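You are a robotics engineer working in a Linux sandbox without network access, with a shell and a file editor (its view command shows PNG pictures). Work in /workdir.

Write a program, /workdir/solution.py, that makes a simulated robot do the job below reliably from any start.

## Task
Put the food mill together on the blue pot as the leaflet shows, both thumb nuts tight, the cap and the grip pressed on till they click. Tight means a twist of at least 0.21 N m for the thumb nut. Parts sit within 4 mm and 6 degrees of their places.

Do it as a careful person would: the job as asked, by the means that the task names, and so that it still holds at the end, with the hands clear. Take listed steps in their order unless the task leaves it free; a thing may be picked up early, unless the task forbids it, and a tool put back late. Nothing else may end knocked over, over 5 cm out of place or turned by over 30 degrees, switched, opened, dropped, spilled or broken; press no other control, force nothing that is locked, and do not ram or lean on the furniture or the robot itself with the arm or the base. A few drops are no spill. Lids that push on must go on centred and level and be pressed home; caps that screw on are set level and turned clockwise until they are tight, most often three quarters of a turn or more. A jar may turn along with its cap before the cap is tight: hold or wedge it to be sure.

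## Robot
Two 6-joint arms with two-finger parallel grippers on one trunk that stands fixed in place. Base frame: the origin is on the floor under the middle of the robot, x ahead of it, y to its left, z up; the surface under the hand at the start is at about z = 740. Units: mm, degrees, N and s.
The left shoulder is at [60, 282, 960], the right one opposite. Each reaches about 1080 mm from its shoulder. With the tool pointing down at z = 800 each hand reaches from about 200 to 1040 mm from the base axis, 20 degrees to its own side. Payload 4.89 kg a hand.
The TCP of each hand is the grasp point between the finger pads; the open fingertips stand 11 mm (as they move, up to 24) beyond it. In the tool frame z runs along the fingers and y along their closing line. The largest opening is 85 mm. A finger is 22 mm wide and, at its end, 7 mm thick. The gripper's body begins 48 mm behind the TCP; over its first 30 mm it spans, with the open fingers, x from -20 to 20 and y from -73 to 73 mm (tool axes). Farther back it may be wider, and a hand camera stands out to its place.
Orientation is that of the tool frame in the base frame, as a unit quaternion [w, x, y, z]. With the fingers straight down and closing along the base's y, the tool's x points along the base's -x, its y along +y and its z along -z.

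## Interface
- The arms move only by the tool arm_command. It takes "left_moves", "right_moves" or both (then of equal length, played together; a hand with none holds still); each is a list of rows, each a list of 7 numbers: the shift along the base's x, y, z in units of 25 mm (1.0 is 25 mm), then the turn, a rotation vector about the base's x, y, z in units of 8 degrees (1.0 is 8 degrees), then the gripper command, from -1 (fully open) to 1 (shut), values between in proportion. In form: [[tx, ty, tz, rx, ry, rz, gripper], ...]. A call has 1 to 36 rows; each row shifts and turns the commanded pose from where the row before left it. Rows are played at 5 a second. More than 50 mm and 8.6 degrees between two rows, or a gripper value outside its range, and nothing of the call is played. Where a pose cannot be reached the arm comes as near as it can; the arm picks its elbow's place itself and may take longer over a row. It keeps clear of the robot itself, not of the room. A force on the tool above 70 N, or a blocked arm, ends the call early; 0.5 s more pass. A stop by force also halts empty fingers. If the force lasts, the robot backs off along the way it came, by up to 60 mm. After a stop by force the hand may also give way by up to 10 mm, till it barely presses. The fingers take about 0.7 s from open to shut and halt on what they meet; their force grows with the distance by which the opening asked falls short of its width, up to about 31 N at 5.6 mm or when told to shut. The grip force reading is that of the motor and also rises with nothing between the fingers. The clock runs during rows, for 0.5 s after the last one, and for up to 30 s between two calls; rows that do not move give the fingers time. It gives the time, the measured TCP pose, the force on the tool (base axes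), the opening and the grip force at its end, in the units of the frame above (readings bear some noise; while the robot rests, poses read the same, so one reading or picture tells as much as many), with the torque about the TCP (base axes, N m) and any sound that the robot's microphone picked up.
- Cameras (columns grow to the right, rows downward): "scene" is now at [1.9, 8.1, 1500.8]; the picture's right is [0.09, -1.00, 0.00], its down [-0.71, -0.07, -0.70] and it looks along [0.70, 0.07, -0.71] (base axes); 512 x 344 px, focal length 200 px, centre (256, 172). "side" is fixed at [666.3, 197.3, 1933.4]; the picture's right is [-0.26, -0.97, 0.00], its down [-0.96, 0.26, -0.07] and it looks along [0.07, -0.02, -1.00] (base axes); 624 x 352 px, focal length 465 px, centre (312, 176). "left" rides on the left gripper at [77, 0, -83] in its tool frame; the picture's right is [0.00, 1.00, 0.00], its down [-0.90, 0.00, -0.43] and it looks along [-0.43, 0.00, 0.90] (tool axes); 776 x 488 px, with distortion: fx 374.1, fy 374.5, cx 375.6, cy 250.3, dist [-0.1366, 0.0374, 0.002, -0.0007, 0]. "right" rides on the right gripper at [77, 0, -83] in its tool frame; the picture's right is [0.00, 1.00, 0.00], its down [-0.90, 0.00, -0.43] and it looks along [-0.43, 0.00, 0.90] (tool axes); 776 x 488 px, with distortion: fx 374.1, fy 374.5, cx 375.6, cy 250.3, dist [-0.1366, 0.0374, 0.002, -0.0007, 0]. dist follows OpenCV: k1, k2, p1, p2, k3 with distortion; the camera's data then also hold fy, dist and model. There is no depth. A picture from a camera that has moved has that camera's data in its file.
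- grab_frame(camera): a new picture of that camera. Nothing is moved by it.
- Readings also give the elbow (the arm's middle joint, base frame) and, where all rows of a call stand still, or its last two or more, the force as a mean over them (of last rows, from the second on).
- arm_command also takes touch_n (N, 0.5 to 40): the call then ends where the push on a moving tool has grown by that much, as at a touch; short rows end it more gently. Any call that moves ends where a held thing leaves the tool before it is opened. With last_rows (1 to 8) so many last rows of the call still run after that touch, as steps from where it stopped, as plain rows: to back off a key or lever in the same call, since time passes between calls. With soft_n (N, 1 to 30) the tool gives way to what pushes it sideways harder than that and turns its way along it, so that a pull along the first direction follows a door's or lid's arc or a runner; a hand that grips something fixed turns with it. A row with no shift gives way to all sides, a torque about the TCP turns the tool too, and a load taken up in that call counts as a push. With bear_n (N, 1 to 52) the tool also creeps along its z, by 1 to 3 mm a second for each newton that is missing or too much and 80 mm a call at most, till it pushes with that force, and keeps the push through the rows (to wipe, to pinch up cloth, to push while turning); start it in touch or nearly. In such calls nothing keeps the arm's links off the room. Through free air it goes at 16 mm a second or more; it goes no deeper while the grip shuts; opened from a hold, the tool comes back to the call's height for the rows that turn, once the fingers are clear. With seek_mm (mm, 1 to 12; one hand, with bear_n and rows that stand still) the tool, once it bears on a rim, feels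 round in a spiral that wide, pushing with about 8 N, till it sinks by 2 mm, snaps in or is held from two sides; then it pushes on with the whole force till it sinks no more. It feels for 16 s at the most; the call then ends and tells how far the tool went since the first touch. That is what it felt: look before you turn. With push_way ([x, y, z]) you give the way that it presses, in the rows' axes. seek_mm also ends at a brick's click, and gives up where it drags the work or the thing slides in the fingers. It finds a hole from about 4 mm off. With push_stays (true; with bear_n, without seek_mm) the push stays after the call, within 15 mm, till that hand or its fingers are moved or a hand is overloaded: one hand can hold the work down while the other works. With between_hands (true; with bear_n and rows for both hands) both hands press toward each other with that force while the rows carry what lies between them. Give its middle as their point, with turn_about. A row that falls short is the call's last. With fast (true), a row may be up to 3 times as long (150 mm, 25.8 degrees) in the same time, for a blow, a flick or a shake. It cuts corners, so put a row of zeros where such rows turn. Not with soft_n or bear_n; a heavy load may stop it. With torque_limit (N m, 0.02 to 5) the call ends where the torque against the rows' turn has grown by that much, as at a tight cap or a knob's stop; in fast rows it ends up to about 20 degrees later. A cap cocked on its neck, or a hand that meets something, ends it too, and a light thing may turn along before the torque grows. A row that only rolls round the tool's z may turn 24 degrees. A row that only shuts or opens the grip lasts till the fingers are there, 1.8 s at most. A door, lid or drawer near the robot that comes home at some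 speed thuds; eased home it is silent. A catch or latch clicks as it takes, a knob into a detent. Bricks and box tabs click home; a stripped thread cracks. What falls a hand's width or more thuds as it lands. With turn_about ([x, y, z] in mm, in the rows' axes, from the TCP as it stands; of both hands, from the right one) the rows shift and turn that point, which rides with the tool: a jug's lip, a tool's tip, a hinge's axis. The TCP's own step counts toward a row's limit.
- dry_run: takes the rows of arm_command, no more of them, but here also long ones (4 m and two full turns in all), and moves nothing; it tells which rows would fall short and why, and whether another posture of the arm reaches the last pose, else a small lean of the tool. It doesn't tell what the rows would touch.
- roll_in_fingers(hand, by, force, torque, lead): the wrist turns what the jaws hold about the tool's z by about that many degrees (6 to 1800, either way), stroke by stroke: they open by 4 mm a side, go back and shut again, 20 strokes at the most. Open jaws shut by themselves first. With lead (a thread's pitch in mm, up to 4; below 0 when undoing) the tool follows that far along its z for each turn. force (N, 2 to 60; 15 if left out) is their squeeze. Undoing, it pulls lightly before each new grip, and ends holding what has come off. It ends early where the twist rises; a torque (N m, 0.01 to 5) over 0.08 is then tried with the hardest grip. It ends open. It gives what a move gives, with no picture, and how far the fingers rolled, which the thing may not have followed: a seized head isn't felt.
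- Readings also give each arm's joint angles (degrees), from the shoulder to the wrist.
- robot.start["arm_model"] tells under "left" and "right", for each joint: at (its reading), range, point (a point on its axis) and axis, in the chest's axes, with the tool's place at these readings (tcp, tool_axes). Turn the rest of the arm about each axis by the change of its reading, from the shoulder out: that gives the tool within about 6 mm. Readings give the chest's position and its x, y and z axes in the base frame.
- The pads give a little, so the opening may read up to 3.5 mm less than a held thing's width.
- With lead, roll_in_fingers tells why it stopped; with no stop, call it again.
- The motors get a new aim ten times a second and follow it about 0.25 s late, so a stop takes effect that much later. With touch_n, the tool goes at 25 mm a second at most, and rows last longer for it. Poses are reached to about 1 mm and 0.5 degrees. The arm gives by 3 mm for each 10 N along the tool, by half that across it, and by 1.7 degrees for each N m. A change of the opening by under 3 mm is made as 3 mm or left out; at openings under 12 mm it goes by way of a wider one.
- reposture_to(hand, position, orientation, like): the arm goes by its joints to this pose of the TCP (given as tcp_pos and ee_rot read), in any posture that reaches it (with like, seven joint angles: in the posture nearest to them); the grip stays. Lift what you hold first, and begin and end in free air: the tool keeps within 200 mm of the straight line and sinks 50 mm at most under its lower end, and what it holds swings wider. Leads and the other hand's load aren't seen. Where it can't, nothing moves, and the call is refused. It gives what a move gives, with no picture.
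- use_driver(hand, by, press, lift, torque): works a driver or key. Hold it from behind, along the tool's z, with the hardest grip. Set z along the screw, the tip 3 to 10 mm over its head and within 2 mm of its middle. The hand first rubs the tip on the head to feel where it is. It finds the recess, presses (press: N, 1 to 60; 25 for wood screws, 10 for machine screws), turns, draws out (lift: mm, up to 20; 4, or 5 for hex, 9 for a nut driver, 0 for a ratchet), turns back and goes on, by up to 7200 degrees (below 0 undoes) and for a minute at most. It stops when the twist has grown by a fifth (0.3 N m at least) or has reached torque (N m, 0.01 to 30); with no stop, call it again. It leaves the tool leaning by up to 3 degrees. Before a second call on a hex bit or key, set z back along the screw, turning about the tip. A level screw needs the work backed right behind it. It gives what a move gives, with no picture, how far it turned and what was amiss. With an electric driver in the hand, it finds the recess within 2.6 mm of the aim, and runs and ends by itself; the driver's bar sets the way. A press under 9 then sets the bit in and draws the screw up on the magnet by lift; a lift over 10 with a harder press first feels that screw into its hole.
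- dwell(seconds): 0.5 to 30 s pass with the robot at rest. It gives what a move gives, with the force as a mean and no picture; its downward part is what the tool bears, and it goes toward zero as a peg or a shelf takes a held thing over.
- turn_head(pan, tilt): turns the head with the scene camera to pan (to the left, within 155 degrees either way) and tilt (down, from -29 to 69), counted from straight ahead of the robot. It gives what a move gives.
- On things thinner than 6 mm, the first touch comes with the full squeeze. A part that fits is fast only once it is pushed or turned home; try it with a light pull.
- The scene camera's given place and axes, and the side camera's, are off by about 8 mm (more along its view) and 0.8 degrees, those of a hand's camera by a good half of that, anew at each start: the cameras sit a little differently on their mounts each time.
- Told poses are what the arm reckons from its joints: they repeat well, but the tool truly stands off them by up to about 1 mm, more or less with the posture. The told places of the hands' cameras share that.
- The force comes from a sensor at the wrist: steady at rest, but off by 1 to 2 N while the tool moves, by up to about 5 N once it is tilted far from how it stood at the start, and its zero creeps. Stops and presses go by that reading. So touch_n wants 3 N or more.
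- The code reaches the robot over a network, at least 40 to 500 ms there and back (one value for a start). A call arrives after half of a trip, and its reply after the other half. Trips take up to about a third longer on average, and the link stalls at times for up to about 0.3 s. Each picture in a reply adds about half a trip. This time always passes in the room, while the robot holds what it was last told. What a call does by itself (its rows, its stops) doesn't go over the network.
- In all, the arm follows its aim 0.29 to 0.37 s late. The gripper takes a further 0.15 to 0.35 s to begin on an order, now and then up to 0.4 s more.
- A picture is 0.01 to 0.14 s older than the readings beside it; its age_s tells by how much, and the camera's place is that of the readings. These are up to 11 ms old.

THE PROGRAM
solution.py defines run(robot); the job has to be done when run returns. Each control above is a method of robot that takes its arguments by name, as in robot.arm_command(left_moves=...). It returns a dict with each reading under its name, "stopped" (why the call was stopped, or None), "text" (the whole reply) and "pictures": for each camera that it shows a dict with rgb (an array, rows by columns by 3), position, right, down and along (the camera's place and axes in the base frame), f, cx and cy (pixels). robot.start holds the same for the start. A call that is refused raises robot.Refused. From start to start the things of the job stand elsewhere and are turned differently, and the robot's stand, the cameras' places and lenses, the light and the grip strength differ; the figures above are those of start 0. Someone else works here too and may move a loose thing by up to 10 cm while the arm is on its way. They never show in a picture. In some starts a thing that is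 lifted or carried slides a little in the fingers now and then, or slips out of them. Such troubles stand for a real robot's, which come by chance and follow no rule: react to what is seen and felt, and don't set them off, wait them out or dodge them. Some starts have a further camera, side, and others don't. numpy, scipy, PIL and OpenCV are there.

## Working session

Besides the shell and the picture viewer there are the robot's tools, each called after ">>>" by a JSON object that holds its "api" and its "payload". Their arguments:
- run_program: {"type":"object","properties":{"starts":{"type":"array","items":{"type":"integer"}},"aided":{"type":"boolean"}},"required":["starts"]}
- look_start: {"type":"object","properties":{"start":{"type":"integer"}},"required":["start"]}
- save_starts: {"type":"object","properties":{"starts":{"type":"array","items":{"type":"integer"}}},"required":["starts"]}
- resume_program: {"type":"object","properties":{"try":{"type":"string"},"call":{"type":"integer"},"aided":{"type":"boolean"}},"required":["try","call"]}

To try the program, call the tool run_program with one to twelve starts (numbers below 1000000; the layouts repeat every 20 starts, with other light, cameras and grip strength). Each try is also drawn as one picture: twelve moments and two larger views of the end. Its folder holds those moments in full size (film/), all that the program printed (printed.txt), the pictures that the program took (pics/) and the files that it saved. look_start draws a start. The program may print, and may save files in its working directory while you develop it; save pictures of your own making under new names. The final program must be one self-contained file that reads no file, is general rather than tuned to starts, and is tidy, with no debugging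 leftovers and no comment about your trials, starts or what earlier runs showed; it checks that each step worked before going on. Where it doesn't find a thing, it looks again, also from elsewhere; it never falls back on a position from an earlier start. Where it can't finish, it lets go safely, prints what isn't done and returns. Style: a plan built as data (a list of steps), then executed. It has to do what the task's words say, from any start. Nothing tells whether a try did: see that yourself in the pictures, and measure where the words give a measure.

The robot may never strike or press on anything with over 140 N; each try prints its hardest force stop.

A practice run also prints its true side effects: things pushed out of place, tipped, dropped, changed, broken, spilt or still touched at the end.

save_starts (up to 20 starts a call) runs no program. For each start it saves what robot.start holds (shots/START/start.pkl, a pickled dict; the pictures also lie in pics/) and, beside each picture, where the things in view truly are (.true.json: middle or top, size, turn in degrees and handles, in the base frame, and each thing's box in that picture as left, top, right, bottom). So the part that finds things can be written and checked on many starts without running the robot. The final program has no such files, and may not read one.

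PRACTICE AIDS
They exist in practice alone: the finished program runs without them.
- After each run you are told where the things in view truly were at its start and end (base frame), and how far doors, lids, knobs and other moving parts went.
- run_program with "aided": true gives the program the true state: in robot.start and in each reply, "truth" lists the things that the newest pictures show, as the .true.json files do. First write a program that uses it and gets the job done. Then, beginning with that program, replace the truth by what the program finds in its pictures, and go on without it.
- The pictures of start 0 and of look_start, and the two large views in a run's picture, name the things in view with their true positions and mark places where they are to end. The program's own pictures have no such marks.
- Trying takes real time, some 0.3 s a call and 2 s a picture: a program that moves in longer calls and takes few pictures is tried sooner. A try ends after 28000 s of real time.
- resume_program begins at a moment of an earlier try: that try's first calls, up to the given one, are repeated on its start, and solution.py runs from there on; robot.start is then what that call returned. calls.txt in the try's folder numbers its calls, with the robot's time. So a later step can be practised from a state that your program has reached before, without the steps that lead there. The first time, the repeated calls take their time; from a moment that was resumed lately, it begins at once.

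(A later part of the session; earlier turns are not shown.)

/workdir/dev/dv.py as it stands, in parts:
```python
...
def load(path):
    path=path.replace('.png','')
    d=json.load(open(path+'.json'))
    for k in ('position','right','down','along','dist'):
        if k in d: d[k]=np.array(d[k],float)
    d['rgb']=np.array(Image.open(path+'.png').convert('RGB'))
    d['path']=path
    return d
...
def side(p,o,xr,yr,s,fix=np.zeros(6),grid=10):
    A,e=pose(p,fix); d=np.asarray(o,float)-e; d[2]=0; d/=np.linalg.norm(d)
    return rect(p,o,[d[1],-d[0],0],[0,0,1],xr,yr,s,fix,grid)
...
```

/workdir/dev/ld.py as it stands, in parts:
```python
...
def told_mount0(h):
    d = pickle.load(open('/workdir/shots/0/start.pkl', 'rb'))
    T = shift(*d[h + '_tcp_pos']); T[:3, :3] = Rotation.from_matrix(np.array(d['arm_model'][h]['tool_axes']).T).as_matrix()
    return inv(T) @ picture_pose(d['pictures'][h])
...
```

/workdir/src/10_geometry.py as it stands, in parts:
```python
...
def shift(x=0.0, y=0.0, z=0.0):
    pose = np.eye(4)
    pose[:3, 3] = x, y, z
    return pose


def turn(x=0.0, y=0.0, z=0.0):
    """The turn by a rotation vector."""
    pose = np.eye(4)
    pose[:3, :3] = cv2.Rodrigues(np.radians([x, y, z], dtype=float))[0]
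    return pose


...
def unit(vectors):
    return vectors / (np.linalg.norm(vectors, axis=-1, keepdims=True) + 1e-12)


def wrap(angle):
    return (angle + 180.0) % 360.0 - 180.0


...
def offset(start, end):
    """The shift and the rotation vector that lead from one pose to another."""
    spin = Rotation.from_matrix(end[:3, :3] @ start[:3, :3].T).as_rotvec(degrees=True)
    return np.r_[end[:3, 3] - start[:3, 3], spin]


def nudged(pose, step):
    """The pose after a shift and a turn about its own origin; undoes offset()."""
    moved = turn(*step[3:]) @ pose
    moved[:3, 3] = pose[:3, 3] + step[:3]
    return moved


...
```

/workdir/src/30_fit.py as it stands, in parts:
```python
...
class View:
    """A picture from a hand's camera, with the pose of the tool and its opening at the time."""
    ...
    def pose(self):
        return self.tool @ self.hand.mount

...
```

View /workdir/pics/m.png

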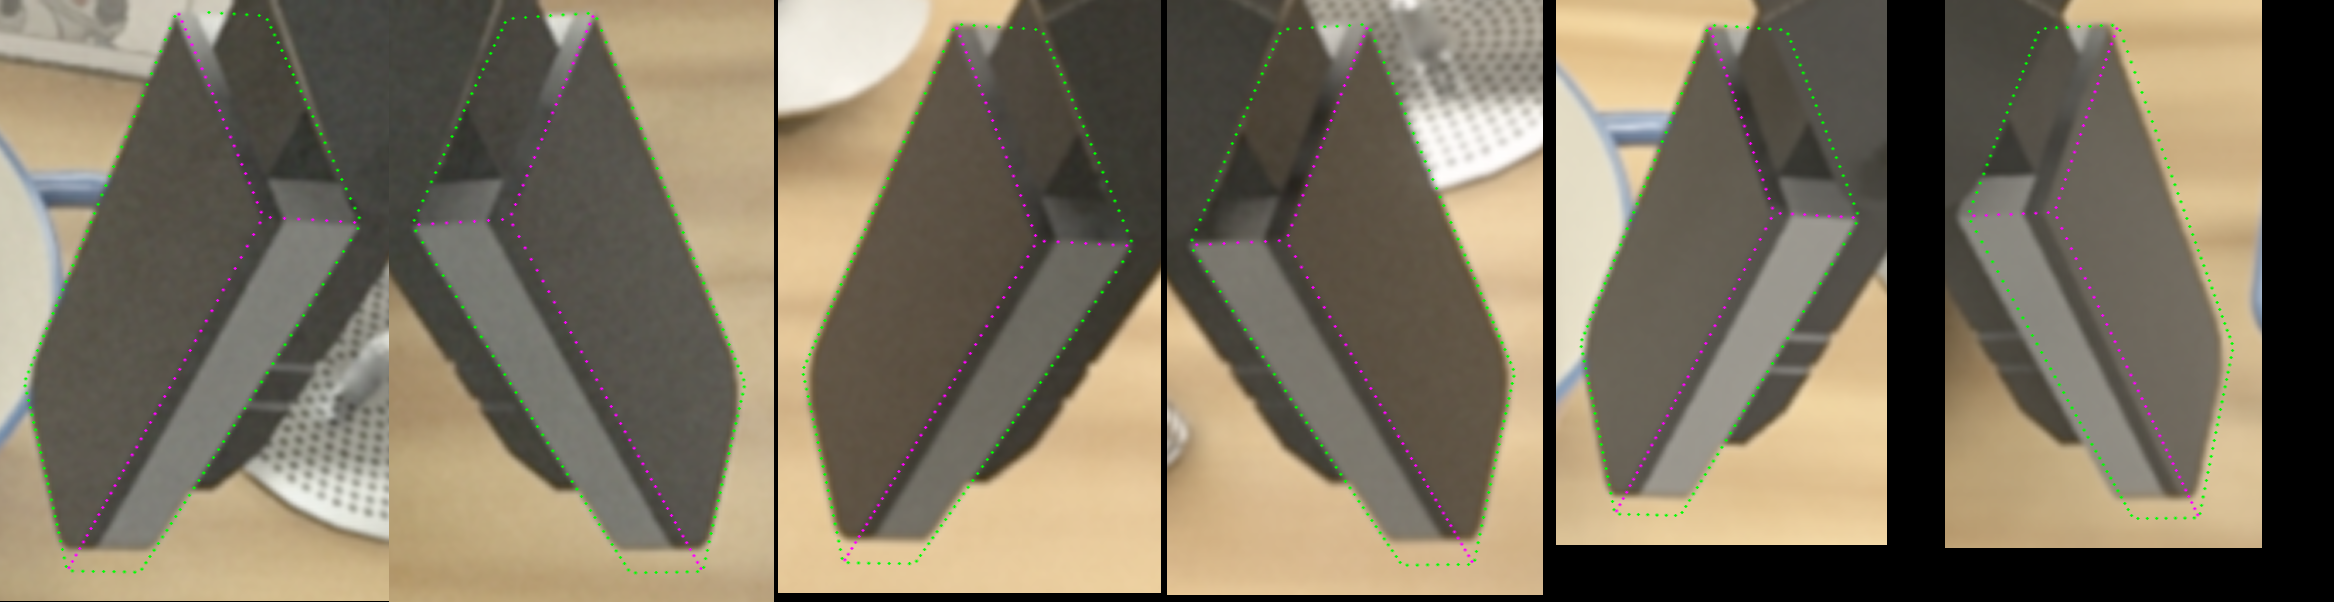

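```bash
cd /workdir && export OMP_NUM_THREADS=1 OPENBLAS_NUM_THREADS=1 && cat > src/50_hand.py <<'E'


# ----------------------------------------------------------------------------------------------
# The arms
# ----------------------------------------------------------------------------------------------

DOWN = turn(y=180)
TOLD_MOUNT = shift(77.3, 0, -83.8) @ turn(y=-25.53) @ turn(z=90)
OPENINGS = (0.0, 8.8, 19.2, 29.2, 42.4, 64.4, OPEN)
GRIPPER_ORDERS = (1.0, 0.8, 0.55, 0.3, 0.0, -0.5, -1.0)


def tool_at(x, y, z, yaw=0.0):
    """The tool pointing down; with no yaw its camera is on the robot's side."""
    return shift(x, y, z) @ turn(z=yaw) @ DOWN


def between(start, end, pace, pivot=np.eye(4), long_way=False):
    """Poses from one to another, in steps that fit a row. The frame `pivot`, given in the tool's,
    goes straight, and as much of the turn as can be is made about the vertical."""
    a, b = start @ pivot, end @ pivot
    _, _, z, w = Rotation.from_matrix(b[:3, :3] @ a[:3, :3].T).as_quat()
    spin = wrap(2 * math.degrees(math.atan2(z, w)))
    spin -= math.copysign(360, spin) * long_way
    rest = offset(a, turn(z=-spin) @ b)[3:]
    way = b[:3, 3] - a[:3, 3]
    angle = math.hypot(spin, np.linalg.norm(rest))
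    length = np.linalg.norm(way) + math.radians(angle) * np.linalg.norm(pivot[:3, 3])
    count = max(1, math.ceil(max(length / pace, angle / 8)))
    return [nudged(nudged(a, np.r_[way, rest] * k / count), np.r_[0, 0, 0, 0, 0, spin * k / count])
            @ inv(pivot) for k in range(1, count + 1)]


class Hand:
    """One arm: its readings, the pose that it was last told (`aim`), and its camera."""

    def __init__(self, robot, name):
        self.robot, self.name = robot, name
        self.side = 1 if name == "left" else -1
        self.base = np.array([60.0, 420.0 * self.side, 960.0])
        self.told_mount, self.mount = TOLD_MOUNT, TOLD_MOUNT
        self.read(robot.start)
        self.aim, self.opening = self.pose, OPEN

    def read(self, reply):
        w, x, y, z = reply[self.name + "_ee_rot"]
        self.pose = shift(*reply[self.name + "_tcp_pos"])
        self.pose[:3, :3] = Rotation.from_quat([x, y, z, w]).as_matrix()
        self.width = float(np.clip(reply[self.name + "_width"], 0, OPEN))
        self.force = np.array(reply[self.name + "_wrist_force"], float)
        self.torque = np.array(reply[self.name + "_wrist_torque"], float)
        self.reply = reply

    def wrist(self, tool):
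        """For a pose of the tool: the centres of the wrist's joints, from the tool toward the
        forearm, and the angle of the last joint."""
        last = tool[:3, 3] - 242.1 * tool[:3, 2]
        x, y = (last - self.base)[:2]
        bearing = math.atan2(y, x) + self.side * math.asin(134.2 / max(math.hypot(x, y), 135.0))
        across = np.array([-math.sin(bearing), math.cos(bearing), 0.0])
        ahead = unit(np.cross(tool[:3, 2], across))
        middle = last - 100.0 * ahead
        roll = math.degrees(math.atan2(ahead @ tool[:3, 1], -ahead @ tool[:3, 0]))
        return np.array([last, middle, middle + 134.2 * self.side * across]), roll

    def spare(self, tool):
        """By how many mm the arm could stretch further at this pose; below 0 if it can't take it."""
        joints, roll = self.wrist(tool)
        stretch = np.linalg.norm(joints[2] - self.base)
        return min(806 - stretch, stretch - 250, 10 * (168 - abs(roll)))

    def play(self, poses, opening=None, **options):
        """Runs through the poses, a row each. Returns why it was stopped, or None."""
        self.opening = self.opening if opening is None else opening
        order = float(np.interp(self.opening, OPENINGS, GRIPPER_ORDERS))
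        for first in range(0, len(poses), 36):
            path = [self.aim, *poses[first:first + 36]]
            rows = [[*map(float, offset(a, b) / [25, 25, 25, 8, 8, 8]), order]
                    for a, b in zip(path, path[1:])]
            self.read(self.robot.arm_command(**{self.name + "_moves": rows}, **options))
            self.aim = path[-1]
            if self.reply["stopped"] or "bear_n" in options:
                self.aim = self.pose
                return self.reply["stopped"]
        return None

    def move(self, goal, pace=45.0, **options):
        return self.play(between(self.aim, goal, pace), **options)

    def look(self):
        return View(self.robot.grab_frame(camera=self.name)["pictures"][self.name], self, self.width)
E
cat > dev/build.sh <<'E'
#!/bin/bash
# usage: dev/build.sh [extra files]  -> solution.py
cd /workdir && cat src/*.py "$@" > solution.py && python3 -c "import ast;ast.parse(open('solution.py').read())" && wc -l solution.py
E
chmod +x dev/build.sh
cat > dev/x_collect.py <<'E'

import pickle
def run(robot):
    hands = {h: Hand(robot, h) for h in ('left', 'right')}
    rec = []
    def go(h, T):
        H = hands[h]
        H.move(T)
        o = robot.grab_frame(camera=h)
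        rec.append(dict(hand=h, pose=H.pose, aim=H.aim, w=H.width, truth=o['truth'], pic=o['pictures'][h], text=H.reply['text']))
    for x, y, z, yaw in [(600, -170, 1100, 0), (790, -200, 1100, 30), (760, -250, 1060, -45), (600, -330, 1100, 0)]:
        go('right', tool_at(x, y, z, yaw))
    for x, y, z, yaw in [(600, 330, 1100, 0), (790, 480, 1100, 30), (760, 290, 1060, -45), (790, 200, 1100, 0)]:
        go('left', tool_at(x, y, z, yaw))
    for x, y, z, yaw in [(740, 200, 1020, 100), (740, 300, 1020, 0), (740, 300, 1020, -100)]:
        go('left', tool_at(x, y, z, yaw))
    hands['left'].move(tool_at(600, 450, 1100))
    for x, y, z, yaw in [(720, -160, 1000, 100), (720, -100, 1000, 0), (720, -60, 1000, -100)]:
        go('right', tool_at(x, y, z, yaw))
    pickle.dump(rec, open('rec.pkl', 'wb'))
    o = robot.dry_run(left_moves=[[20, 0, -4, 0, 0, 0, -1]]); print(o)
    o = robot.dry_run(left_moves=[[2, 0, -4, 0, 0, 0, -1]]); print(o)
E
dev/build.sh dev/x_collect.py && python3 -c "
exec(open('dev/ld.py').read())
print(offset(TOLD_MOUNT,told_mount0('left')),offset(TOLD_MOUNT,told_mount0('right')))
d=pickle.load(open('shots/0/start.pkl','rb'))
class R: start=d
for h in ('left','right'):
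    H=Hand(R,h); print(H.wrist(H.pose),H.spare(H.pose), H.wrist(tool_at(600,200*H.side,1000,60))[1])
"
```

```text
668 solution.py
[ 0.08  0.57  0.38 -0.08 -0.04  0.06] [ 0.34 -0.42 -0.16 -0.07 -0.04  0.07]
(array([[ 533.4 ,  285.7 , 1337.7 ],
       [ 433.4 ,  285.72, 1337.7 ],
       [ 433.43,  419.92, 1337.7 ]]), -0.0121026749623817) 274.86345594228794 -68.86037795198317
(array([[ 579.3 , -189.3 , 1331.2 ],
       [ 480.91, -207.17, 1331.2 ],
       [ 504.89, -339.21, 1331.2 ]]), 10.2927663813839) 220.98552715584685 -51.13962204801684
```

>>> {"api": "run_program", "payload": {"starts": [294,315,336,357,378,399,404,406,408,411,417,418], "aided": true}}

```text
start 294: the program ran to its end; ended at 39 s after 31 calls; force stops 0; side effects: none; picture: runs/007_start294/film.png
truly, at the start (base frame, mm): blue enamel pot middle [794.0, 219.0, 783.0], turned -90.0 degrees; food mill bowl middle [786.0, 552.0, 790.0], turned 116.0 degrees; sieve disc middle [825.0, -3.0, 752.0], turned -78.0 degrees; spiral sweeper middle [812.0, -178.0, 798.0], turned 34.0 degrees; coil spring middle [573.0, 403.0, 754.0], turned -127.0 degrees; white collar middle [661.0, 317.0, 746.0], turned 79.0 degrees; cross bar middle [660.0, -124.0, 748.0], turned -77.0 degrees; red crank middle [574.0, -226.0, 758.0], turned 76.0 degrees; thumb nut middle [660.0, 119.0, 748.0], turned 130.0 degrees; thumb nut middle [598.0, 110.0, 748.0], turned -142.0 degrees; wooden grip middle [574.0, -113.0, 754.0], turned -159.0 degrees; red cap middle [966.0, 217.0, 749.0], turned -110.0 degrees
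truly, at the end (base frame, mm): blue enamel pot middle [794.0, 219.0, 783.0], turned -90.0 degrees; food mill bowl middle [786.0, 552.0, 790.0], turned 116.0 degrees; sieve disc middle [825.0, -3.0, 752.0], turned -78.0 degrees; spiral sweeper middle [812.0, -178.0, 798.0], turned 34.0 degrees; coil spring middle [573.0, 403.0, 754.0], turned -127.0 degrees; white collar middle [661.0, 317.0, 746.0], turned 79.0 degrees; cross bar middle [660.0, -124.0, 748.0], turned -77.0 degrees; red crank middle [574.0, -226.0, 758.0], turned 76.0 degrees; thumb nut middle [660.0, 119.0, 748.0], turned 130.0 degrees; thumb nut middle [598.0, 110.0, 748.0], turned -142.0 degrees; wooden grip middle [574.0, -113.0, 754.0], turned -159.0 degrees; red cap middle [966.0, 217.0, 749.0], turned -110.0 degrees; leaflet middle [1076.0, -54.0, 873.0], turned -87.0 degrees
.0, 'tilt': 0, 'foot_top_z': [740.0, 757.0]}, {'name': 'wooden grip', 'centre': [574.0, -113.0, 754.0], 'size': [32.0, 32.0, 46.0], 'yaw': -159.0, 'tilt': 84, 'foot_top_z': [734.0, 775.0]}, {'name': 'red cap', 'centre': [966.0, 217.0, 749.0], 'size': [22.0, 22.0, 19.0], 'yaw': -110.0, 'tilt': 0, 'foot_top_z': [740.0, 759.0]}, {'name': 'leaflet', 'centre': [1076.0, -54.0, 873.0], 'size': [420.0, 193.0, 265.0], 'yaw': -87.0, 'tilt': 0, 'foot_top_z': [740.0, 1005.0]}], 'pictures': {}}
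{'stopped': None, 'text': 'every row is in reach', 'every row is in reach': '', 'truth': [{'name': 'blue enamel pot', 'centre': [794.0, 219.0, 783.0], 'size': [260.0, 180.0, 85.0], 'yaw': -90.0, 'tilt': 0, 'foot_top_z': [740.0, 825.0], 'handles': [[793.0, 97.0, 813.0], [795.0, 341.0, 813.0]]}, {'name': 'food mill bowl', 'centre': [786.0, 552.0, 790.0], 'size': [246.0, 289.0, 101.0], 'yaw': 116.0, 'tilt': 0, 'foot_top_z': [740.0, 841.0]}, {'name': 'sieve disc', 'centre': [825.0, -3.0, 752.0], 'size': [120.0, 120.0, 23.0], 'yaw': -78.0, 'tilt': 0, 'foot_top_z': [740.0, 763.0]}, {'name': 'spiral sweeper', 'centre': [812.0, -178.0, 798.0], 'size': [112.0, 112.0, 117.0], 'yaw': 34.0, 'tilt': 0, 'foot_top_z': [740.0, 857.0]}, {'name': 'coil spring', 'centre': [573.0, 403.0, 754.0], 'size': [20.0, 20.0, 28.0], 'yaw': -127.0, 'tilt': 0, 'foot_top_z': [740.0, 768.0]}, {'name': 'white collar', 'centre': [661.0, 317.0, 746.0], 'size': [28.0, 28.0, 11.0], 'yaw': 79.0, 'tilt': 0, 'foot_top_z': [740.0, 751.0]}, {'name': 'cross bar', 'centre': [660.0, -124.0, 748.0], 'size': [248.0, 24.0, 16.0], 'yaw': -77.0, 'tilt': 0, 'foot_top_z': [740.0, 756.0]}, {'name': 'red crank', 'centre': [574.0, -226.0, 758.0], 'size': [94.0, 24.0, 36.0], 'yaw': 76.0, 'tilt': 0, 'foot_top_z': [740.0, 776.0]}, {'name': 'thumb nut', 'centre': [660.0, 119.0, 748.0], 'size': [30.0, 30.0, 17.0], 'yaw': 130.0, 'tilt': 0, 'foot_top_z': [740.0, 757.0]}, {'name': 'thumb nut', 'centre': [598.0, 110.0, 748.0], 'size': [30.0, 30.0, 17.0], 'yaw': -142.0, 'tilt': 0, 'foot_top_z': [740.0, 757.0]}, {'name': 'wooden grip', 'centre': [574.0, -113.0, 754.0], 'size': [32.0, 32.0, 46.0], 'yaw': -159.0, 'tilt': 84, 'foot_top_z': [734.0, 775.0]}, {'name': 'red cap', 'centre': [966.0, 217.0, 749.0], 'size': [22.0, 22.0, 19.0], 'yaw':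 -110.0, 'tilt': 0, 'foot_top_z': [740.0, 759.0]}, {'name': 'leaflet', 'centre': [1076.0, -54.0, 873.0], 'size': [420.0, 193.0, 265.0], 'yaw': -87.0, 'tilt': 0, 'foot_top_z': [740.0, 1005.0]}], 'pictures': {}}

start 315: the program ran to its end; ended at 51 s after 31 calls; force stops 0; side effects: none; picture: runs/007_start315/film.png
truly, at the start (base frame, mm): blue enamel pot middle [807.0, 100.0, 783.0], turned -87.0 degrees; food mill bowl middle [802.0, 443.0, 790.0], turned -177.0 degrees; sieve disc middle [800.0, -162.0, 752.0], turned -100.0 degrees; spiral sweeper middle [851.0, -365.0, 798.0], turned -10.0 degrees; coil spring middle [697.0, -95.0, 754.0], turned -124.0 degrees; white collar middle [599.0, -207.0, 746.0], turned 87.0 degrees; cross bar middle [696.0, -376.0, 748.0], turned 105.0 degrees; red crank middle [610.0, -81.0, 758.0], turned -90.0 degrees; thumb nut middle [618.0, 49.0, 748.0], turned -163.0 degrees; thumb nut middle [672.0, -22.0, 748.0], turned 105.0 degrees; wooden grip middle [664.0, -163.0, 754.0], turned -158.0 degrees; red cap middle [533.0, 118.0, 749.0], turned -144.0 degrees
truly, at the end (base frame, mm): blue enamel pot middle [807.0, 100.0, 783.0], turned -87.0 degrees; food mill bowl middle [802.0, 443.0, 790.0], turned -177.0 degrees; sieve disc middle [800.0, -162.0, 752.0], turned -100.0 degrees; spiral sweeper middle [851.0, -365.0, 798.0], turned -10.0 degrees; coil spring middle [697.0, -95.0, 754.0], turned -124.0 degrees; white collar middle [599.0, -207.0, 746.0], turned 87.0 degrees; cross bar middle [696.0, -376.0, 748.0], turned 105.0 degrees; red crank middle [610.0, -81.0, 758.0], turned -90.0 degrees; thumb nut middle [618.0, 49.0, 748.0], turned -163.0 degrees; thumb nut middle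 [672.0, -22.0, 748.0], turned 105.0 degrees; wooden grip middle [664.0, -163.0, 754.0], turned -158.0 degrees; red cap middle [533.0, 118.0, 749.0], turned -144.0 degrees; leaflet middle [1066.0, -189.0, 873.0], turned -101.0 degrees
: 0, 'foot_top_z': [740.0, 757.0]}, {'name': 'wooden grip', 'centre': [664.0, -163.0, 754.0], 'size': [32.0, 32.0, 46.0], 'yaw': -158.0, 'tilt': 84, 'foot_top_z': [734.0, 775.0]}, {'name': 'red cap', 'centre': [533.0, 118.0, 749.0], 'size': [22.0, 22.0, 19.0], 'yaw': -144.0, 'tilt': 0, 'foot_top_z': [740.0, 759.0]}, {'name': 'leaflet', 'centre': [1066.0, -189.0, 873.0], 'size': [420.0, 193.0, 265.0], 'yaw': -101.0, 'tilt': 0, 'foot_top_z': [740.0, 1005.0]}], 'pictures': {}}
{'stopped': None, 'text': 'every row is in reach', 'every row is in reach': '', 'truth': [{'name': 'blue enamel pot', 'centre': [807.0, 100.0, 783.0], 'size': [260.0, 180.0, 85.0], 'yaw': -87.0, 'tilt': 0, 'foot_top_z': [740.0, 825.0], 'handles': [[814.0, -21.0, 813.0], [800.0, 222.0, 813.0]]}, {'name': 'food mill bowl', 'centre': [802.0, 443.0, 790.0], 'size': [246.0, 289.0, 101.0], 'yaw': -177.0, 'tilt': 0, 'foot_top_z': [740.0, 841.0]}, {'name': 'sieve disc', 'centre': [800.0, -162.0, 752.0], 'size': [120.0, 120.0, 23.0], 'yaw': -100.0, 'tilt': 0, 'foot_top_z': [740.0, 763.0]}, {'name': 'spiral sweeper', 'centre': [851.0, -365.0, 798.0], 'size': [112.0, 112.0, 117.0], 'yaw': -10.0, 'tilt': 0, 'foot_top_z': [740.0, 857.0]}, {'name': 'coil spring', 'centre': [697.0, -95.0, 754.0], 'size': [20.0, 20.0, 28.0], 'yaw': -124.0, 'tilt': 0, 'foot_top_z': [740.0, 768.0]}, {'name': 'white collar', 'centre': [599.0, -207.0, 746.0], 'size': [28.0, 28.0, 11.0], 'yaw': 87.0, 'tilt': 0, 'foot_top_z': [740.0, 751.0]}, {'name': 'cross bar', 'centre': [696.0, -376.0, 748.0], 'size': [248.0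, 24.0, 16.0], 'yaw': 105.0, 'tilt': 0, 'foot_top_z': [740.0, 756.0]}, {'name': 'red crank', 'centre': [610.0, -81.0, 758.0], 'size': [94.0, 24.0, 36.0], 'yaw': -90.0, 'tilt': 0, 'foot_top_z': [740.0, 776.0]}, {'name': 'thumb nut', 'centre': [618.0, 49.0, 748.0], 'size': [30.0, 30.0, 17.0], 'yaw': -163.0, 'tilt': 0, 'foot_top_z': [740.0, 757.0]}, {'name': 'thumb nut', 'centre': [672.0, -22.0, 748.0], 'size': [30.0, 30.0, 17.0], 'yaw': 105.0, 'tilt': 0, 'foot_top_z': [740.0, 757.0]}, {'name': 'wooden grip', 'centre': [664.0, -163.0, 754.0], 'size': [32.0, 32.0, 46.0], 'yaw': -158.0, 'tilt': 84, 'foot_top_z': [734.0, 775.0]}, {'name': 'red cap', 'centre': [533.0, 118.0, 749.0], 'size': [22.0, 22.0, 19.0], 'yaw': -144.0, 'tilt': 0, 'foot_top_z': [740.0, 759.0]}, {'name': 'leaflet', 'centre': [1066.0, -189.0, 873.0], 'size': [420.0, 193.0, 265.0], 'yaw': -101.0, 'tilt': 0, 'foot_top_z': [740.0, 1005.0]}], 'pictures': {}}

start 336: the program ran to its end; ended at 50 s after 31 calls; force stops 0; side effects: none; picture: runs/007_start336/film.png
truly, at the start (base frame, mm): blue enamel pot middle [807.0, 176.0, 783.0], turned -83.0 degrees; food mill bowl middle [752.0, 553.0, 790.0], turned 160.0 degrees; sieve disc middle [870.0, -88.0, 752.0], turned -120.0 degrees; spiral sweeper middle [886.0, -262.0, 798.0], turned -87.0 degrees; coil spring middle [640.0, 216.0, 754.0], turned -60.0 degrees; white collar middle [561.0, 242.0, 746.0], turned -125.0 degrees; cross bar middle [715.0, -139.0, 748.0], turned -99.0 degrees; red crank middle [605.0, -266.0, 758.0], turned 116.0 degrees; thumb nut middle [618.0, 287.0, 748.0], turned 146.0 degrees; thumb nut middle [588.0, -22.0, 748.0], turned -179.0 degrees; wooden grip middle [686.0, -338.0, 754.0],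 turned -114.0 degrees; red cap middle [640.0, -34.0, 749.0], turned 123.0 degrees
truly, at the end (base frame, mm): blue enamel pot middle [807.0, 176.0, 783.0], turned -83.0 degrees; food mill bowl middle [752.0, 553.0, 790.0], turned 160.0 degrees; sieve disc middle [870.0, -88.0, 752.0], turned -120.0 degrees; spiral sweeper middle [886.0, -262.0, 798.0], turned -87.0 degrees; coil spring middle [640.0, 216.0, 754.0], turned -60.0 degrees; white collar middle [561.0, 242.0, 746.0], turned -125.0 degrees; cross bar middle [715.0, -139.0, 748.0], turned -99.0 degrees; red crank middle [605.0, -266.0, 758.0], turned 116.0 degrees; thumb nut middle [618.0, 287.0, 748.0], turned 146.0 degrees; thumb nut middle [588.0, -22.0, 748.0], turned -179.0 degrees; wooden grip middle [686.0, -338.0, 754.0], turned -114.0 degrees; red cap middle [640.0, -34.0, 749.0], turned 123.0 degrees; leaflet middle [1081.0, -19.0, 873.0], turned -87.0 degrees
 'tilt': 0, 'foot_top_z': [740.0, 757.0]}, {'name': 'wooden grip', 'centre': [686.0, -338.0, 754.0], 'size': [32.0, 32.0, 46.0], 'yaw': -114.0, 'tilt': 83, 'foot_top_z': [730.0, 778.0]}, {'name': 'red cap', 'centre': [640.0, -34.0, 749.0], 'size': [22.0, 22.0, 19.0], 'yaw': 123.0, 'tilt': 0, 'foot_top_z': [740.0, 759.0]}, {'name': 'leaflet', 'centre': [1081.0, -19.0, 873.0], 'size': [420.0, 193.0, 265.0], 'yaw': -87.0, 'tilt': 0, 'foot_top_z': [740.0, 1005.0]}], 'pictures': {}}
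{'stopped': None, 'text': 'every row is in reach', 'every row is in reach': '', 'truth': [{'name': 'blue enamel pot', 'centre': [807.0, 176.0, 783.0], 'size': [260.0, 180.0, 85.0], 'yaw': -83.0, 'tilt': 0, 'foot_top_z': [740.0, 825.0], 'handles': [[823.0, 55.0, 813.0], [791.0, 297.0, 813.0]]}, {'name': 'food mill bowl', 'centre': [752.0, 553.0, 790.0], 'size': [246.0, 289.0, 101.0], 'yaw': 160.0, 'tilt': 0, 'foot_top_z': [740.0, 841.0]}, {'name': 'sieve disc', 'centre': [870.0, -88.0, 752.0], 'size': [120.0, 120.0, 23.0], 'yaw': -120.0, 'tilt': 0, 'foot_top_z': [740.0, 763.0]}, {'name': 'spiral sweeper', 'centre': [886.0, -262.0, 798.0], 'size': [112.0, 112.0, 117.0], 'yaw': -87.0, 'tilt': 0, 'foot_top_z': [740.0, 857.0]}, {'name': 'coil spring', 'centre': [640.0, 216.0, 754.0], 'size': [20.0, 20.0, 28.0], 'yaw': -60.0, 'tilt': 0, 'foot_top_z': [740.0, 768.0]}, {'name': 'white collar', 'centre': [561.0, 242.0, 746.0], 'size': [28.0, 28.0, 11.0], 'yaw': -125.0, 'tilt': 0, 'foot_top_z': [740.0, 751.0]}, {'name': 'cross bar', 'centre': [715.0, -139.0, 748.0], 'size': [248.0, 24.0, 16.0], 'yaw': -99.0, 'tilt': 0, 'foot_top_z': [740.0, 756.0]}, {'name': 'red crank', 'centre': [605.0, -266.0, 758.0], 'size': [94.0, 24.0, 36.0], 'yaw': 116.0, 'tilt': 0, 'foot_top_z': [740.0, 776.0]}, {'name': 'thumb nut', 'centre': [618.0, 287.0, 748.0], 'size': [30.0, 30.0, 17.0], 'yaw': 146.0, 'tilt': 0, 'foot_top_z': [740.0, 757.0]}, {'name': 'thumb nut', 'centre': [588.0, -22.0, 748.0], 'size': [30.0, 30.0, 17.0], 'yaw': -179.0, 'tilt': 0, 'foot_top_z': [740.0, 757.0]}, {'name': 'wooden grip', 'centre': [686.0, -338.0, 754.0], 'size': [32.0, 32.0, 46.0], 'yaw': -114.0, 'tilt': 83, 'foot_top_z': [730.0, 778.0]}, {'name': 'red cap', 'centre': [640.0, -34.0, 749.0], 'size': [22.0, 22.0, 19.0],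 'yaw': 123.0, 'tilt': 0, 'foot_top_z': [740.0, 759.0]}, {'name': 'leaflet', 'centre': [1081.0, -19.0, 873.0], 'size': [420.0, 193.0, 265.0], 'yaw': -87.0, 'tilt': 0, 'foot_top_z': [740.0, 1005.0]}], 'pictures': {}}

start 357: the program ran to its end; ended at 56 s after 31 calls; force stops 0; side effects: none; picture: runs/007_start357/film.png
truly, at the start (base frame, mm): blue enamel pot middle [900.0, 149.0, 783.0], turned 86.0 degrees; food mill bowl middle [929.0, 485.0, 790.0], turned -91.0 degrees; sieve disc middle [910.0, -77.0, 752.0], turned -92.0 degrees; spiral sweeper middle [932.0, -228.0, 798.0], turned 0.0 degrees; coil spring middle [733.0, 399.0, 754.0], turned 123.0 degrees; white collar middle [759.0, -35.0, 746.0], turned 102.0 degrees; cross bar middle [774.0, -211.0, 748.0], turned 99.0 degrees; red crank middle [658.0, -42.0, 758.0], turned 102.0 degrees; thumb nut middle [725.0, 158.0, 748.0], turned 12.0 degrees; thumb nut middle [671.0, 139.0, 748.0], turned 13.0 degrees; wooden grip middle [744.0, 57.0, 755.0], turned 50.0 degrees; red cap middle [721.0, 210.0, 749.0], turned -86.0 degrees
truly, at the end (base frame, mm): blue enamel pot middle [900.0, 149.0, 783.0], turned 86.0 degrees; food mill bowl middle [929.0, 485.0, 790.0], turned -91.0 degrees; sieve disc middle [910.0, -77.0, 752.0], turned -92.0 degrees; spiral sweeper middle [932.0, -228.0, 798.0], turned 0.0 degrees; coil spring middle [733.0, 399.0, 754.0], turned 123.0 degrees; white collar middle [759.0, -35.0, 746.0], turned 102.0 degrees; cross bar middle [774.0, -211.0, 748.0], turned 99.0 degrees; red crank middle [658.0, -42.0, 758.0], turned 102.0 degrees; thumb nut middle [725.0, 158.0, 748.0], turned 12.0 degrees; thumb nut middle [671.0, 139.0, 748.0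], turned 13.0 degrees; wooden grip middle [744.0, 57.0, 755.0], turned 50.0 degrees; red cap middle [721.0, 210.0, 749.0], turned -86.0 degrees; leaflet middle [1133.0, -108.0, 873.0], turned -94.0 degrees
0], 'yaw': 13.0, 'tilt': 0, 'foot_top_z': [740.0, 757.0]}, {'name': 'wooden grip', 'centre': [744.0, 57.0, 755.0], 'size': [32.0, 32.0, 46.0], 'yaw': 50.0, 'tilt': 83, 'foot_top_z': [736.0, 773.0]}, {'name': 'red cap', 'centre': [721.0, 210.0, 749.0], 'size': [22.0, 22.0, 19.0], 'yaw': -86.0, 'tilt': 0, 'foot_top_z': [740.0, 759.0]}, {'name': 'leaflet', 'centre': [1133.0, -108.0, 873.0], 'size': [420.0, 193.0, 265.0], 'yaw': -94.0, 'tilt': 0, 'foot_top_z': [740.0, 1005.0]}], 'pictures': {}}
{'stopped': None, 'text': 'every row is in reach', 'every row is in reach': '', 'truth': [{'name': 'blue enamel pot', 'centre': [900.0, 149.0, 783.0], 'size': [260.0, 180.0, 85.0], 'yaw': 86.0, 'tilt': 0, 'foot_top_z': [740.0, 825.0], 'handles': [[909.0, 271.0, 813.0], [891.0, 27.0, 813.0]]}, {'name': 'food mill bowl', 'centre': [929.0, 485.0, 790.0], 'size': [246.0, 289.0, 101.0], 'yaw': -91.0, 'tilt': 0, 'foot_top_z': [740.0, 841.0]}, {'name': 'sieve disc', 'centre': [910.0, -77.0, 752.0], 'size': [120.0, 120.0, 23.0], 'yaw': -92.0, 'tilt': 0, 'foot_top_z': [740.0, 763.0]}, {'name': 'spiral sweeper', 'centre': [932.0, -228.0, 798.0], 'size': [112.0, 112.0, 117.0], 'yaw': 0.0, 'tilt': 0, 'foot_top_z': [740.0, 857.0]}, {'name': 'coil spring', 'centre': [733.0, 399.0, 754.0], 'size': [20.0, 20.0, 28.0], 'yaw': 123.0, 'tilt': 0, 'foot_top_z': [740.0, 768.0]}, {'name': 'white collar', 'centre': [759.0, -35.0, 746.0], 'size': [28.0, 28.0, 11.0], 'yaw': 102.0, 'tilt': 0, 'foot_top_z': [740.0, 751.0]}, {'name': 'cross bar', 'centre': [774.0, -211.0, 748.0], 'size': [248.0, 24.0, 16.0], 'yaw':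 99.0, 'tilt': 0, 'foot_top_z': [740.0, 756.0]}, {'name': 'red crank', 'centre': [658.0, -42.0, 758.0], 'size': [94.0, 24.0, 36.0], 'yaw': 102.0, 'tilt': 0, 'foot_top_z': [740.0, 776.0]}, {'name': 'thumb nut', 'centre': [725.0, 158.0, 748.0], 'size': [30.0, 30.0, 17.0], 'yaw': 12.0, 'tilt': 0, 'foot_top_z': [740.0, 757.0]}, {'name': 'thumb nut', 'centre': [671.0, 139.0, 748.0], 'size': [30.0, 30.0, 17.0], 'yaw': 13.0, 'tilt': 0, 'foot_top_z': [740.0, 757.0]}, {'name': 'wooden grip', 'centre': [744.0, 57.0, 755.0], 'size': [32.0, 32.0, 46.0], 'yaw': 50.0, 'tilt': 83, 'foot_top_z': [736.0, 773.0]}, {'name': 'red cap', 'centre': [721.0, 210.0, 749.0], 'size': [22.0, 22.0, 19.0], 'yaw': -86.0, 'tilt': 0, 'foot_top_z': [740.0, 759.0]}, {'name': 'leaflet', 'centre': [1133.0, -108.0, 873.0], 'size': [420.0, 193.0, 265.0], 'yaw': -94.0, 'tilt': 0, 'foot_top_z': [740.0, 1005.0]}], 'pictures': {}}

start 378: the program ran to its end; ended at 44 s after 31 calls; force stops 0; side effects: none; picture: runs/007_start378/film.png
truly, at the start (base frame, mm): blue enamel pot middle [904.0, 142.0, 783.0], turned -84.0 degrees; food mill bowl middle [1015.0, 456.0, 790.0], turned 0.0 degrees; sieve disc middle [936.0, -100.0, 752.0], turned -111.0 degrees; spiral sweeper middle [934.0, -309.0, 798.0], turned 110.0 degrees; coil spring middle [735.0, 163.0, 754.0], turned 145.0 degrees; white collar middle [688.0, -107.0, 746.0], turned 166.0 degrees; cross bar middle [807.0, -206.0, 748.0], turned -89.0 degrees; red crank middle [728.0, -184.0, 758.0], turned 145.0 degrees; thumb nut middle [693.0, -13.0, 748.0], turned -157.0 degrees; thumb nut middle [775.0, 325.0, 748.0], turned 15.0 degrees; wooden grip middle [675.0, -282.0, 754.0], turned 148.0 degrees; red cap middle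 [758.0, -66.0, 749.0], turned 6.0 degrees
truly, at the end (base frame, mm): blue enamel pot middle [904.0, 142.0, 783.0], turned -84.0 degrees; food mill bowl middle [1015.0, 456.0, 790.0], turned 0.0 degrees; sieve disc middle [936.0, -100.0, 752.0], turned -111.0 degrees; spiral sweeper middle [934.0, -309.0, 798.0], turned 110.0 degrees; coil spring middle [735.0, 163.0, 754.0], turned 145.0 degrees; white collar middle [688.0, -107.0, 746.0], turned 166.0 degrees; cross bar middle [807.0, -206.0, 748.0], turned -89.0 degrees; red crank middle [728.0, -184.0, 758.0], turned 145.0 degrees; thumb nut middle [693.0, -13.0, 748.0], turned -157.0 degrees; thumb nut middle [775.0, 325.0, 748.0], turned 15.0 degrees; wooden grip middle [675.0, -282.0, 754.0], turned 148.0 degrees; red cap middle [758.0, -66.0, 749.0], turned 6.0 degrees
'yaw': 145.0, 'tilt': 0, 'foot_top_z': [740.0, 776.0]}, {'name': 'thumb nut', 'centre': [693.0, -13.0, 748.0], 'size': [30.0, 30.0, 17.0], 'yaw': -157.0, 'tilt': 0, 'foot_top_z': [740.0, 757.0]}, {'name': 'thumb nut', 'centre': [775.0, 325.0, 748.0], 'size': [30.0, 30.0, 17.0], 'yaw': 15.0, 'tilt': 0, 'foot_top_z': [740.0, 757.0]}, {'name': 'wooden grip', 'centre': [675.0, -282.0, 754.0], 'size': [32.0, 32.0, 46.0], 'yaw': 148.0, 'tilt': 82, 'foot_top_z': [730.0, 778.0]}, {'name': 'red cap', 'centre': [758.0, -66.0, 749.0], 'size': [22.0, 22.0, 19.0], 'yaw': 6.0, 'tilt': 0, 'foot_top_z': [740.0, 759.0]}], 'pictures': {}}
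{'stopped': None, 'text': 'every row is in reach', 'every row is in reach': '', 'truth': [{'name': 'blue enamel pot', 'centre': [904.0, 142.0, 783.0], 'size': [260.0, 180.0, 85.0], 'yaw': -84.0, 'tilt': 0, 'foot_top_z': [740.0, 825.0], 'handles': [[916.0, 21.0, 813.0], [891.0, 263.0, 813.0]]}, {'name': 'food mill bowl', 'centre': [1015.0, 456.0, 790.0], 'size': [246.0, 289.0, 101.0], 'yaw': 0.0, 'tilt': 0, 'foot_top_z': [740.0, 841.0]}, {'name': 'sieve disc', 'centre': [936.0, -100.0, 752.0], 'size': [120.0, 120.0, 23.0], 'yaw': -111.0, 'tilt': 0, 'foot_top_z': [740.0, 763.0]}, {'name': 'spiral sweeper', 'centre': [934.0, -309.0, 798.0], 'size': [112.0, 112.0, 117.0], 'yaw': 110.0, 'tilt': 0, 'foot_top_z': [740.0, 857.0]}, {'name': 'coil spring', 'centre': [735.0, 163.0, 754.0], 'size': [20.0, 20.0, 28.0], 'yaw': 145.0, 'tilt': 0, 'foot_top_z': [740.0, 768.0]}, {'name': 'white collar', 'centre': [688.0, -107.0, 746.0], 'size': [28.0, 28.0, 11.0], 'yaw': 166.0, 'tilt': 0, 'foot_top_z': [740.0, 751.0]}, {'name': 'cross bar', 'centre': [807.0, -206.0, 748.0], 'size': [248.0, 24.0, 16.0], 'yaw': -89.0, 'tilt': 0, 'foot_top_z': [740.0, 756.0]}, {'name': 'red crank', 'centre': [728.0, -184.0, 758.0], 'size': [94.0, 24.0, 36.0], 'yaw': 145.0, 'tilt': 0, 'foot_top_z': [740.0, 776.0]}, {'name': 'thumb nut', 'centre': [693.0, -13.0, 748.0], 'size': [30.0, 30.0, 17.0], 'yaw': -157.0, 'tilt': 0, 'foot_top_z': [740.0, 757.0]}, {'name': 'thumb nut', 'centre': [775.0, 325.0, 748.0], 'size': [30.0, 30.0, 17.0], 'yaw': 15.0, 'tilt': 0, 'foot_top_z': [740.0, 757.0]}, {'name': 'wooden grip', 'centre': [675.0, -282.0, 754.0], 'size': [32.0, 32.0, 46.0], 'yaw': 148.0, 'tilt': 82, 'foot_top_z': [730.0, 778.0]}, {'name': 'red cap', 'centre': [758.0, -66.0, 749.0], 'size': [22.0, 22.0, 19.0], 'yaw':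 6.0, 'tilt': 0, 'foot_top_z': [740.0, 759.0]}], 'pictures': {}}

start 399: the program ran to its end; ended at 52 s after 31 calls; force stops 0; side effects: none; picture: runs/007_start399/film.png
truly, at the start (base frame, mm): blue enamel pot middle [796.0, 217.0, 783.0], turned -89.0 degrees; food mill bowl middle [865.0, 605.0, 790.0], turned 130.0 degrees; sieve disc middle [854.0, -14.0, 752.0], turned -84.0 degrees; spiral sweeper middle [876.0, -177.0, 798.0], turned 172.0 degrees; coil spring middle [696.0, 379.0, 754.0], turned -170.0 degrees; white collar middle [590.0, 125.0, 746.0], turned -44.0 degrees; cross bar middle [719.0, -90.0, 748.0], turned -96.0 degrees; red crank middle [633.0, 15.0, 758.0], turned 100.0 degrees; thumb nut middle [665.0, 189.0, 748.0], turned 156.0 degrees; thumb nut middle [624.0, -97.0, 748.0], turned 10.0 degrees; wooden grip middle [577.0, 254.0, 754.0], turned -170.0 degrees; red cap middle [569.0, -175.0, 749.0], turned -121.0 degrees
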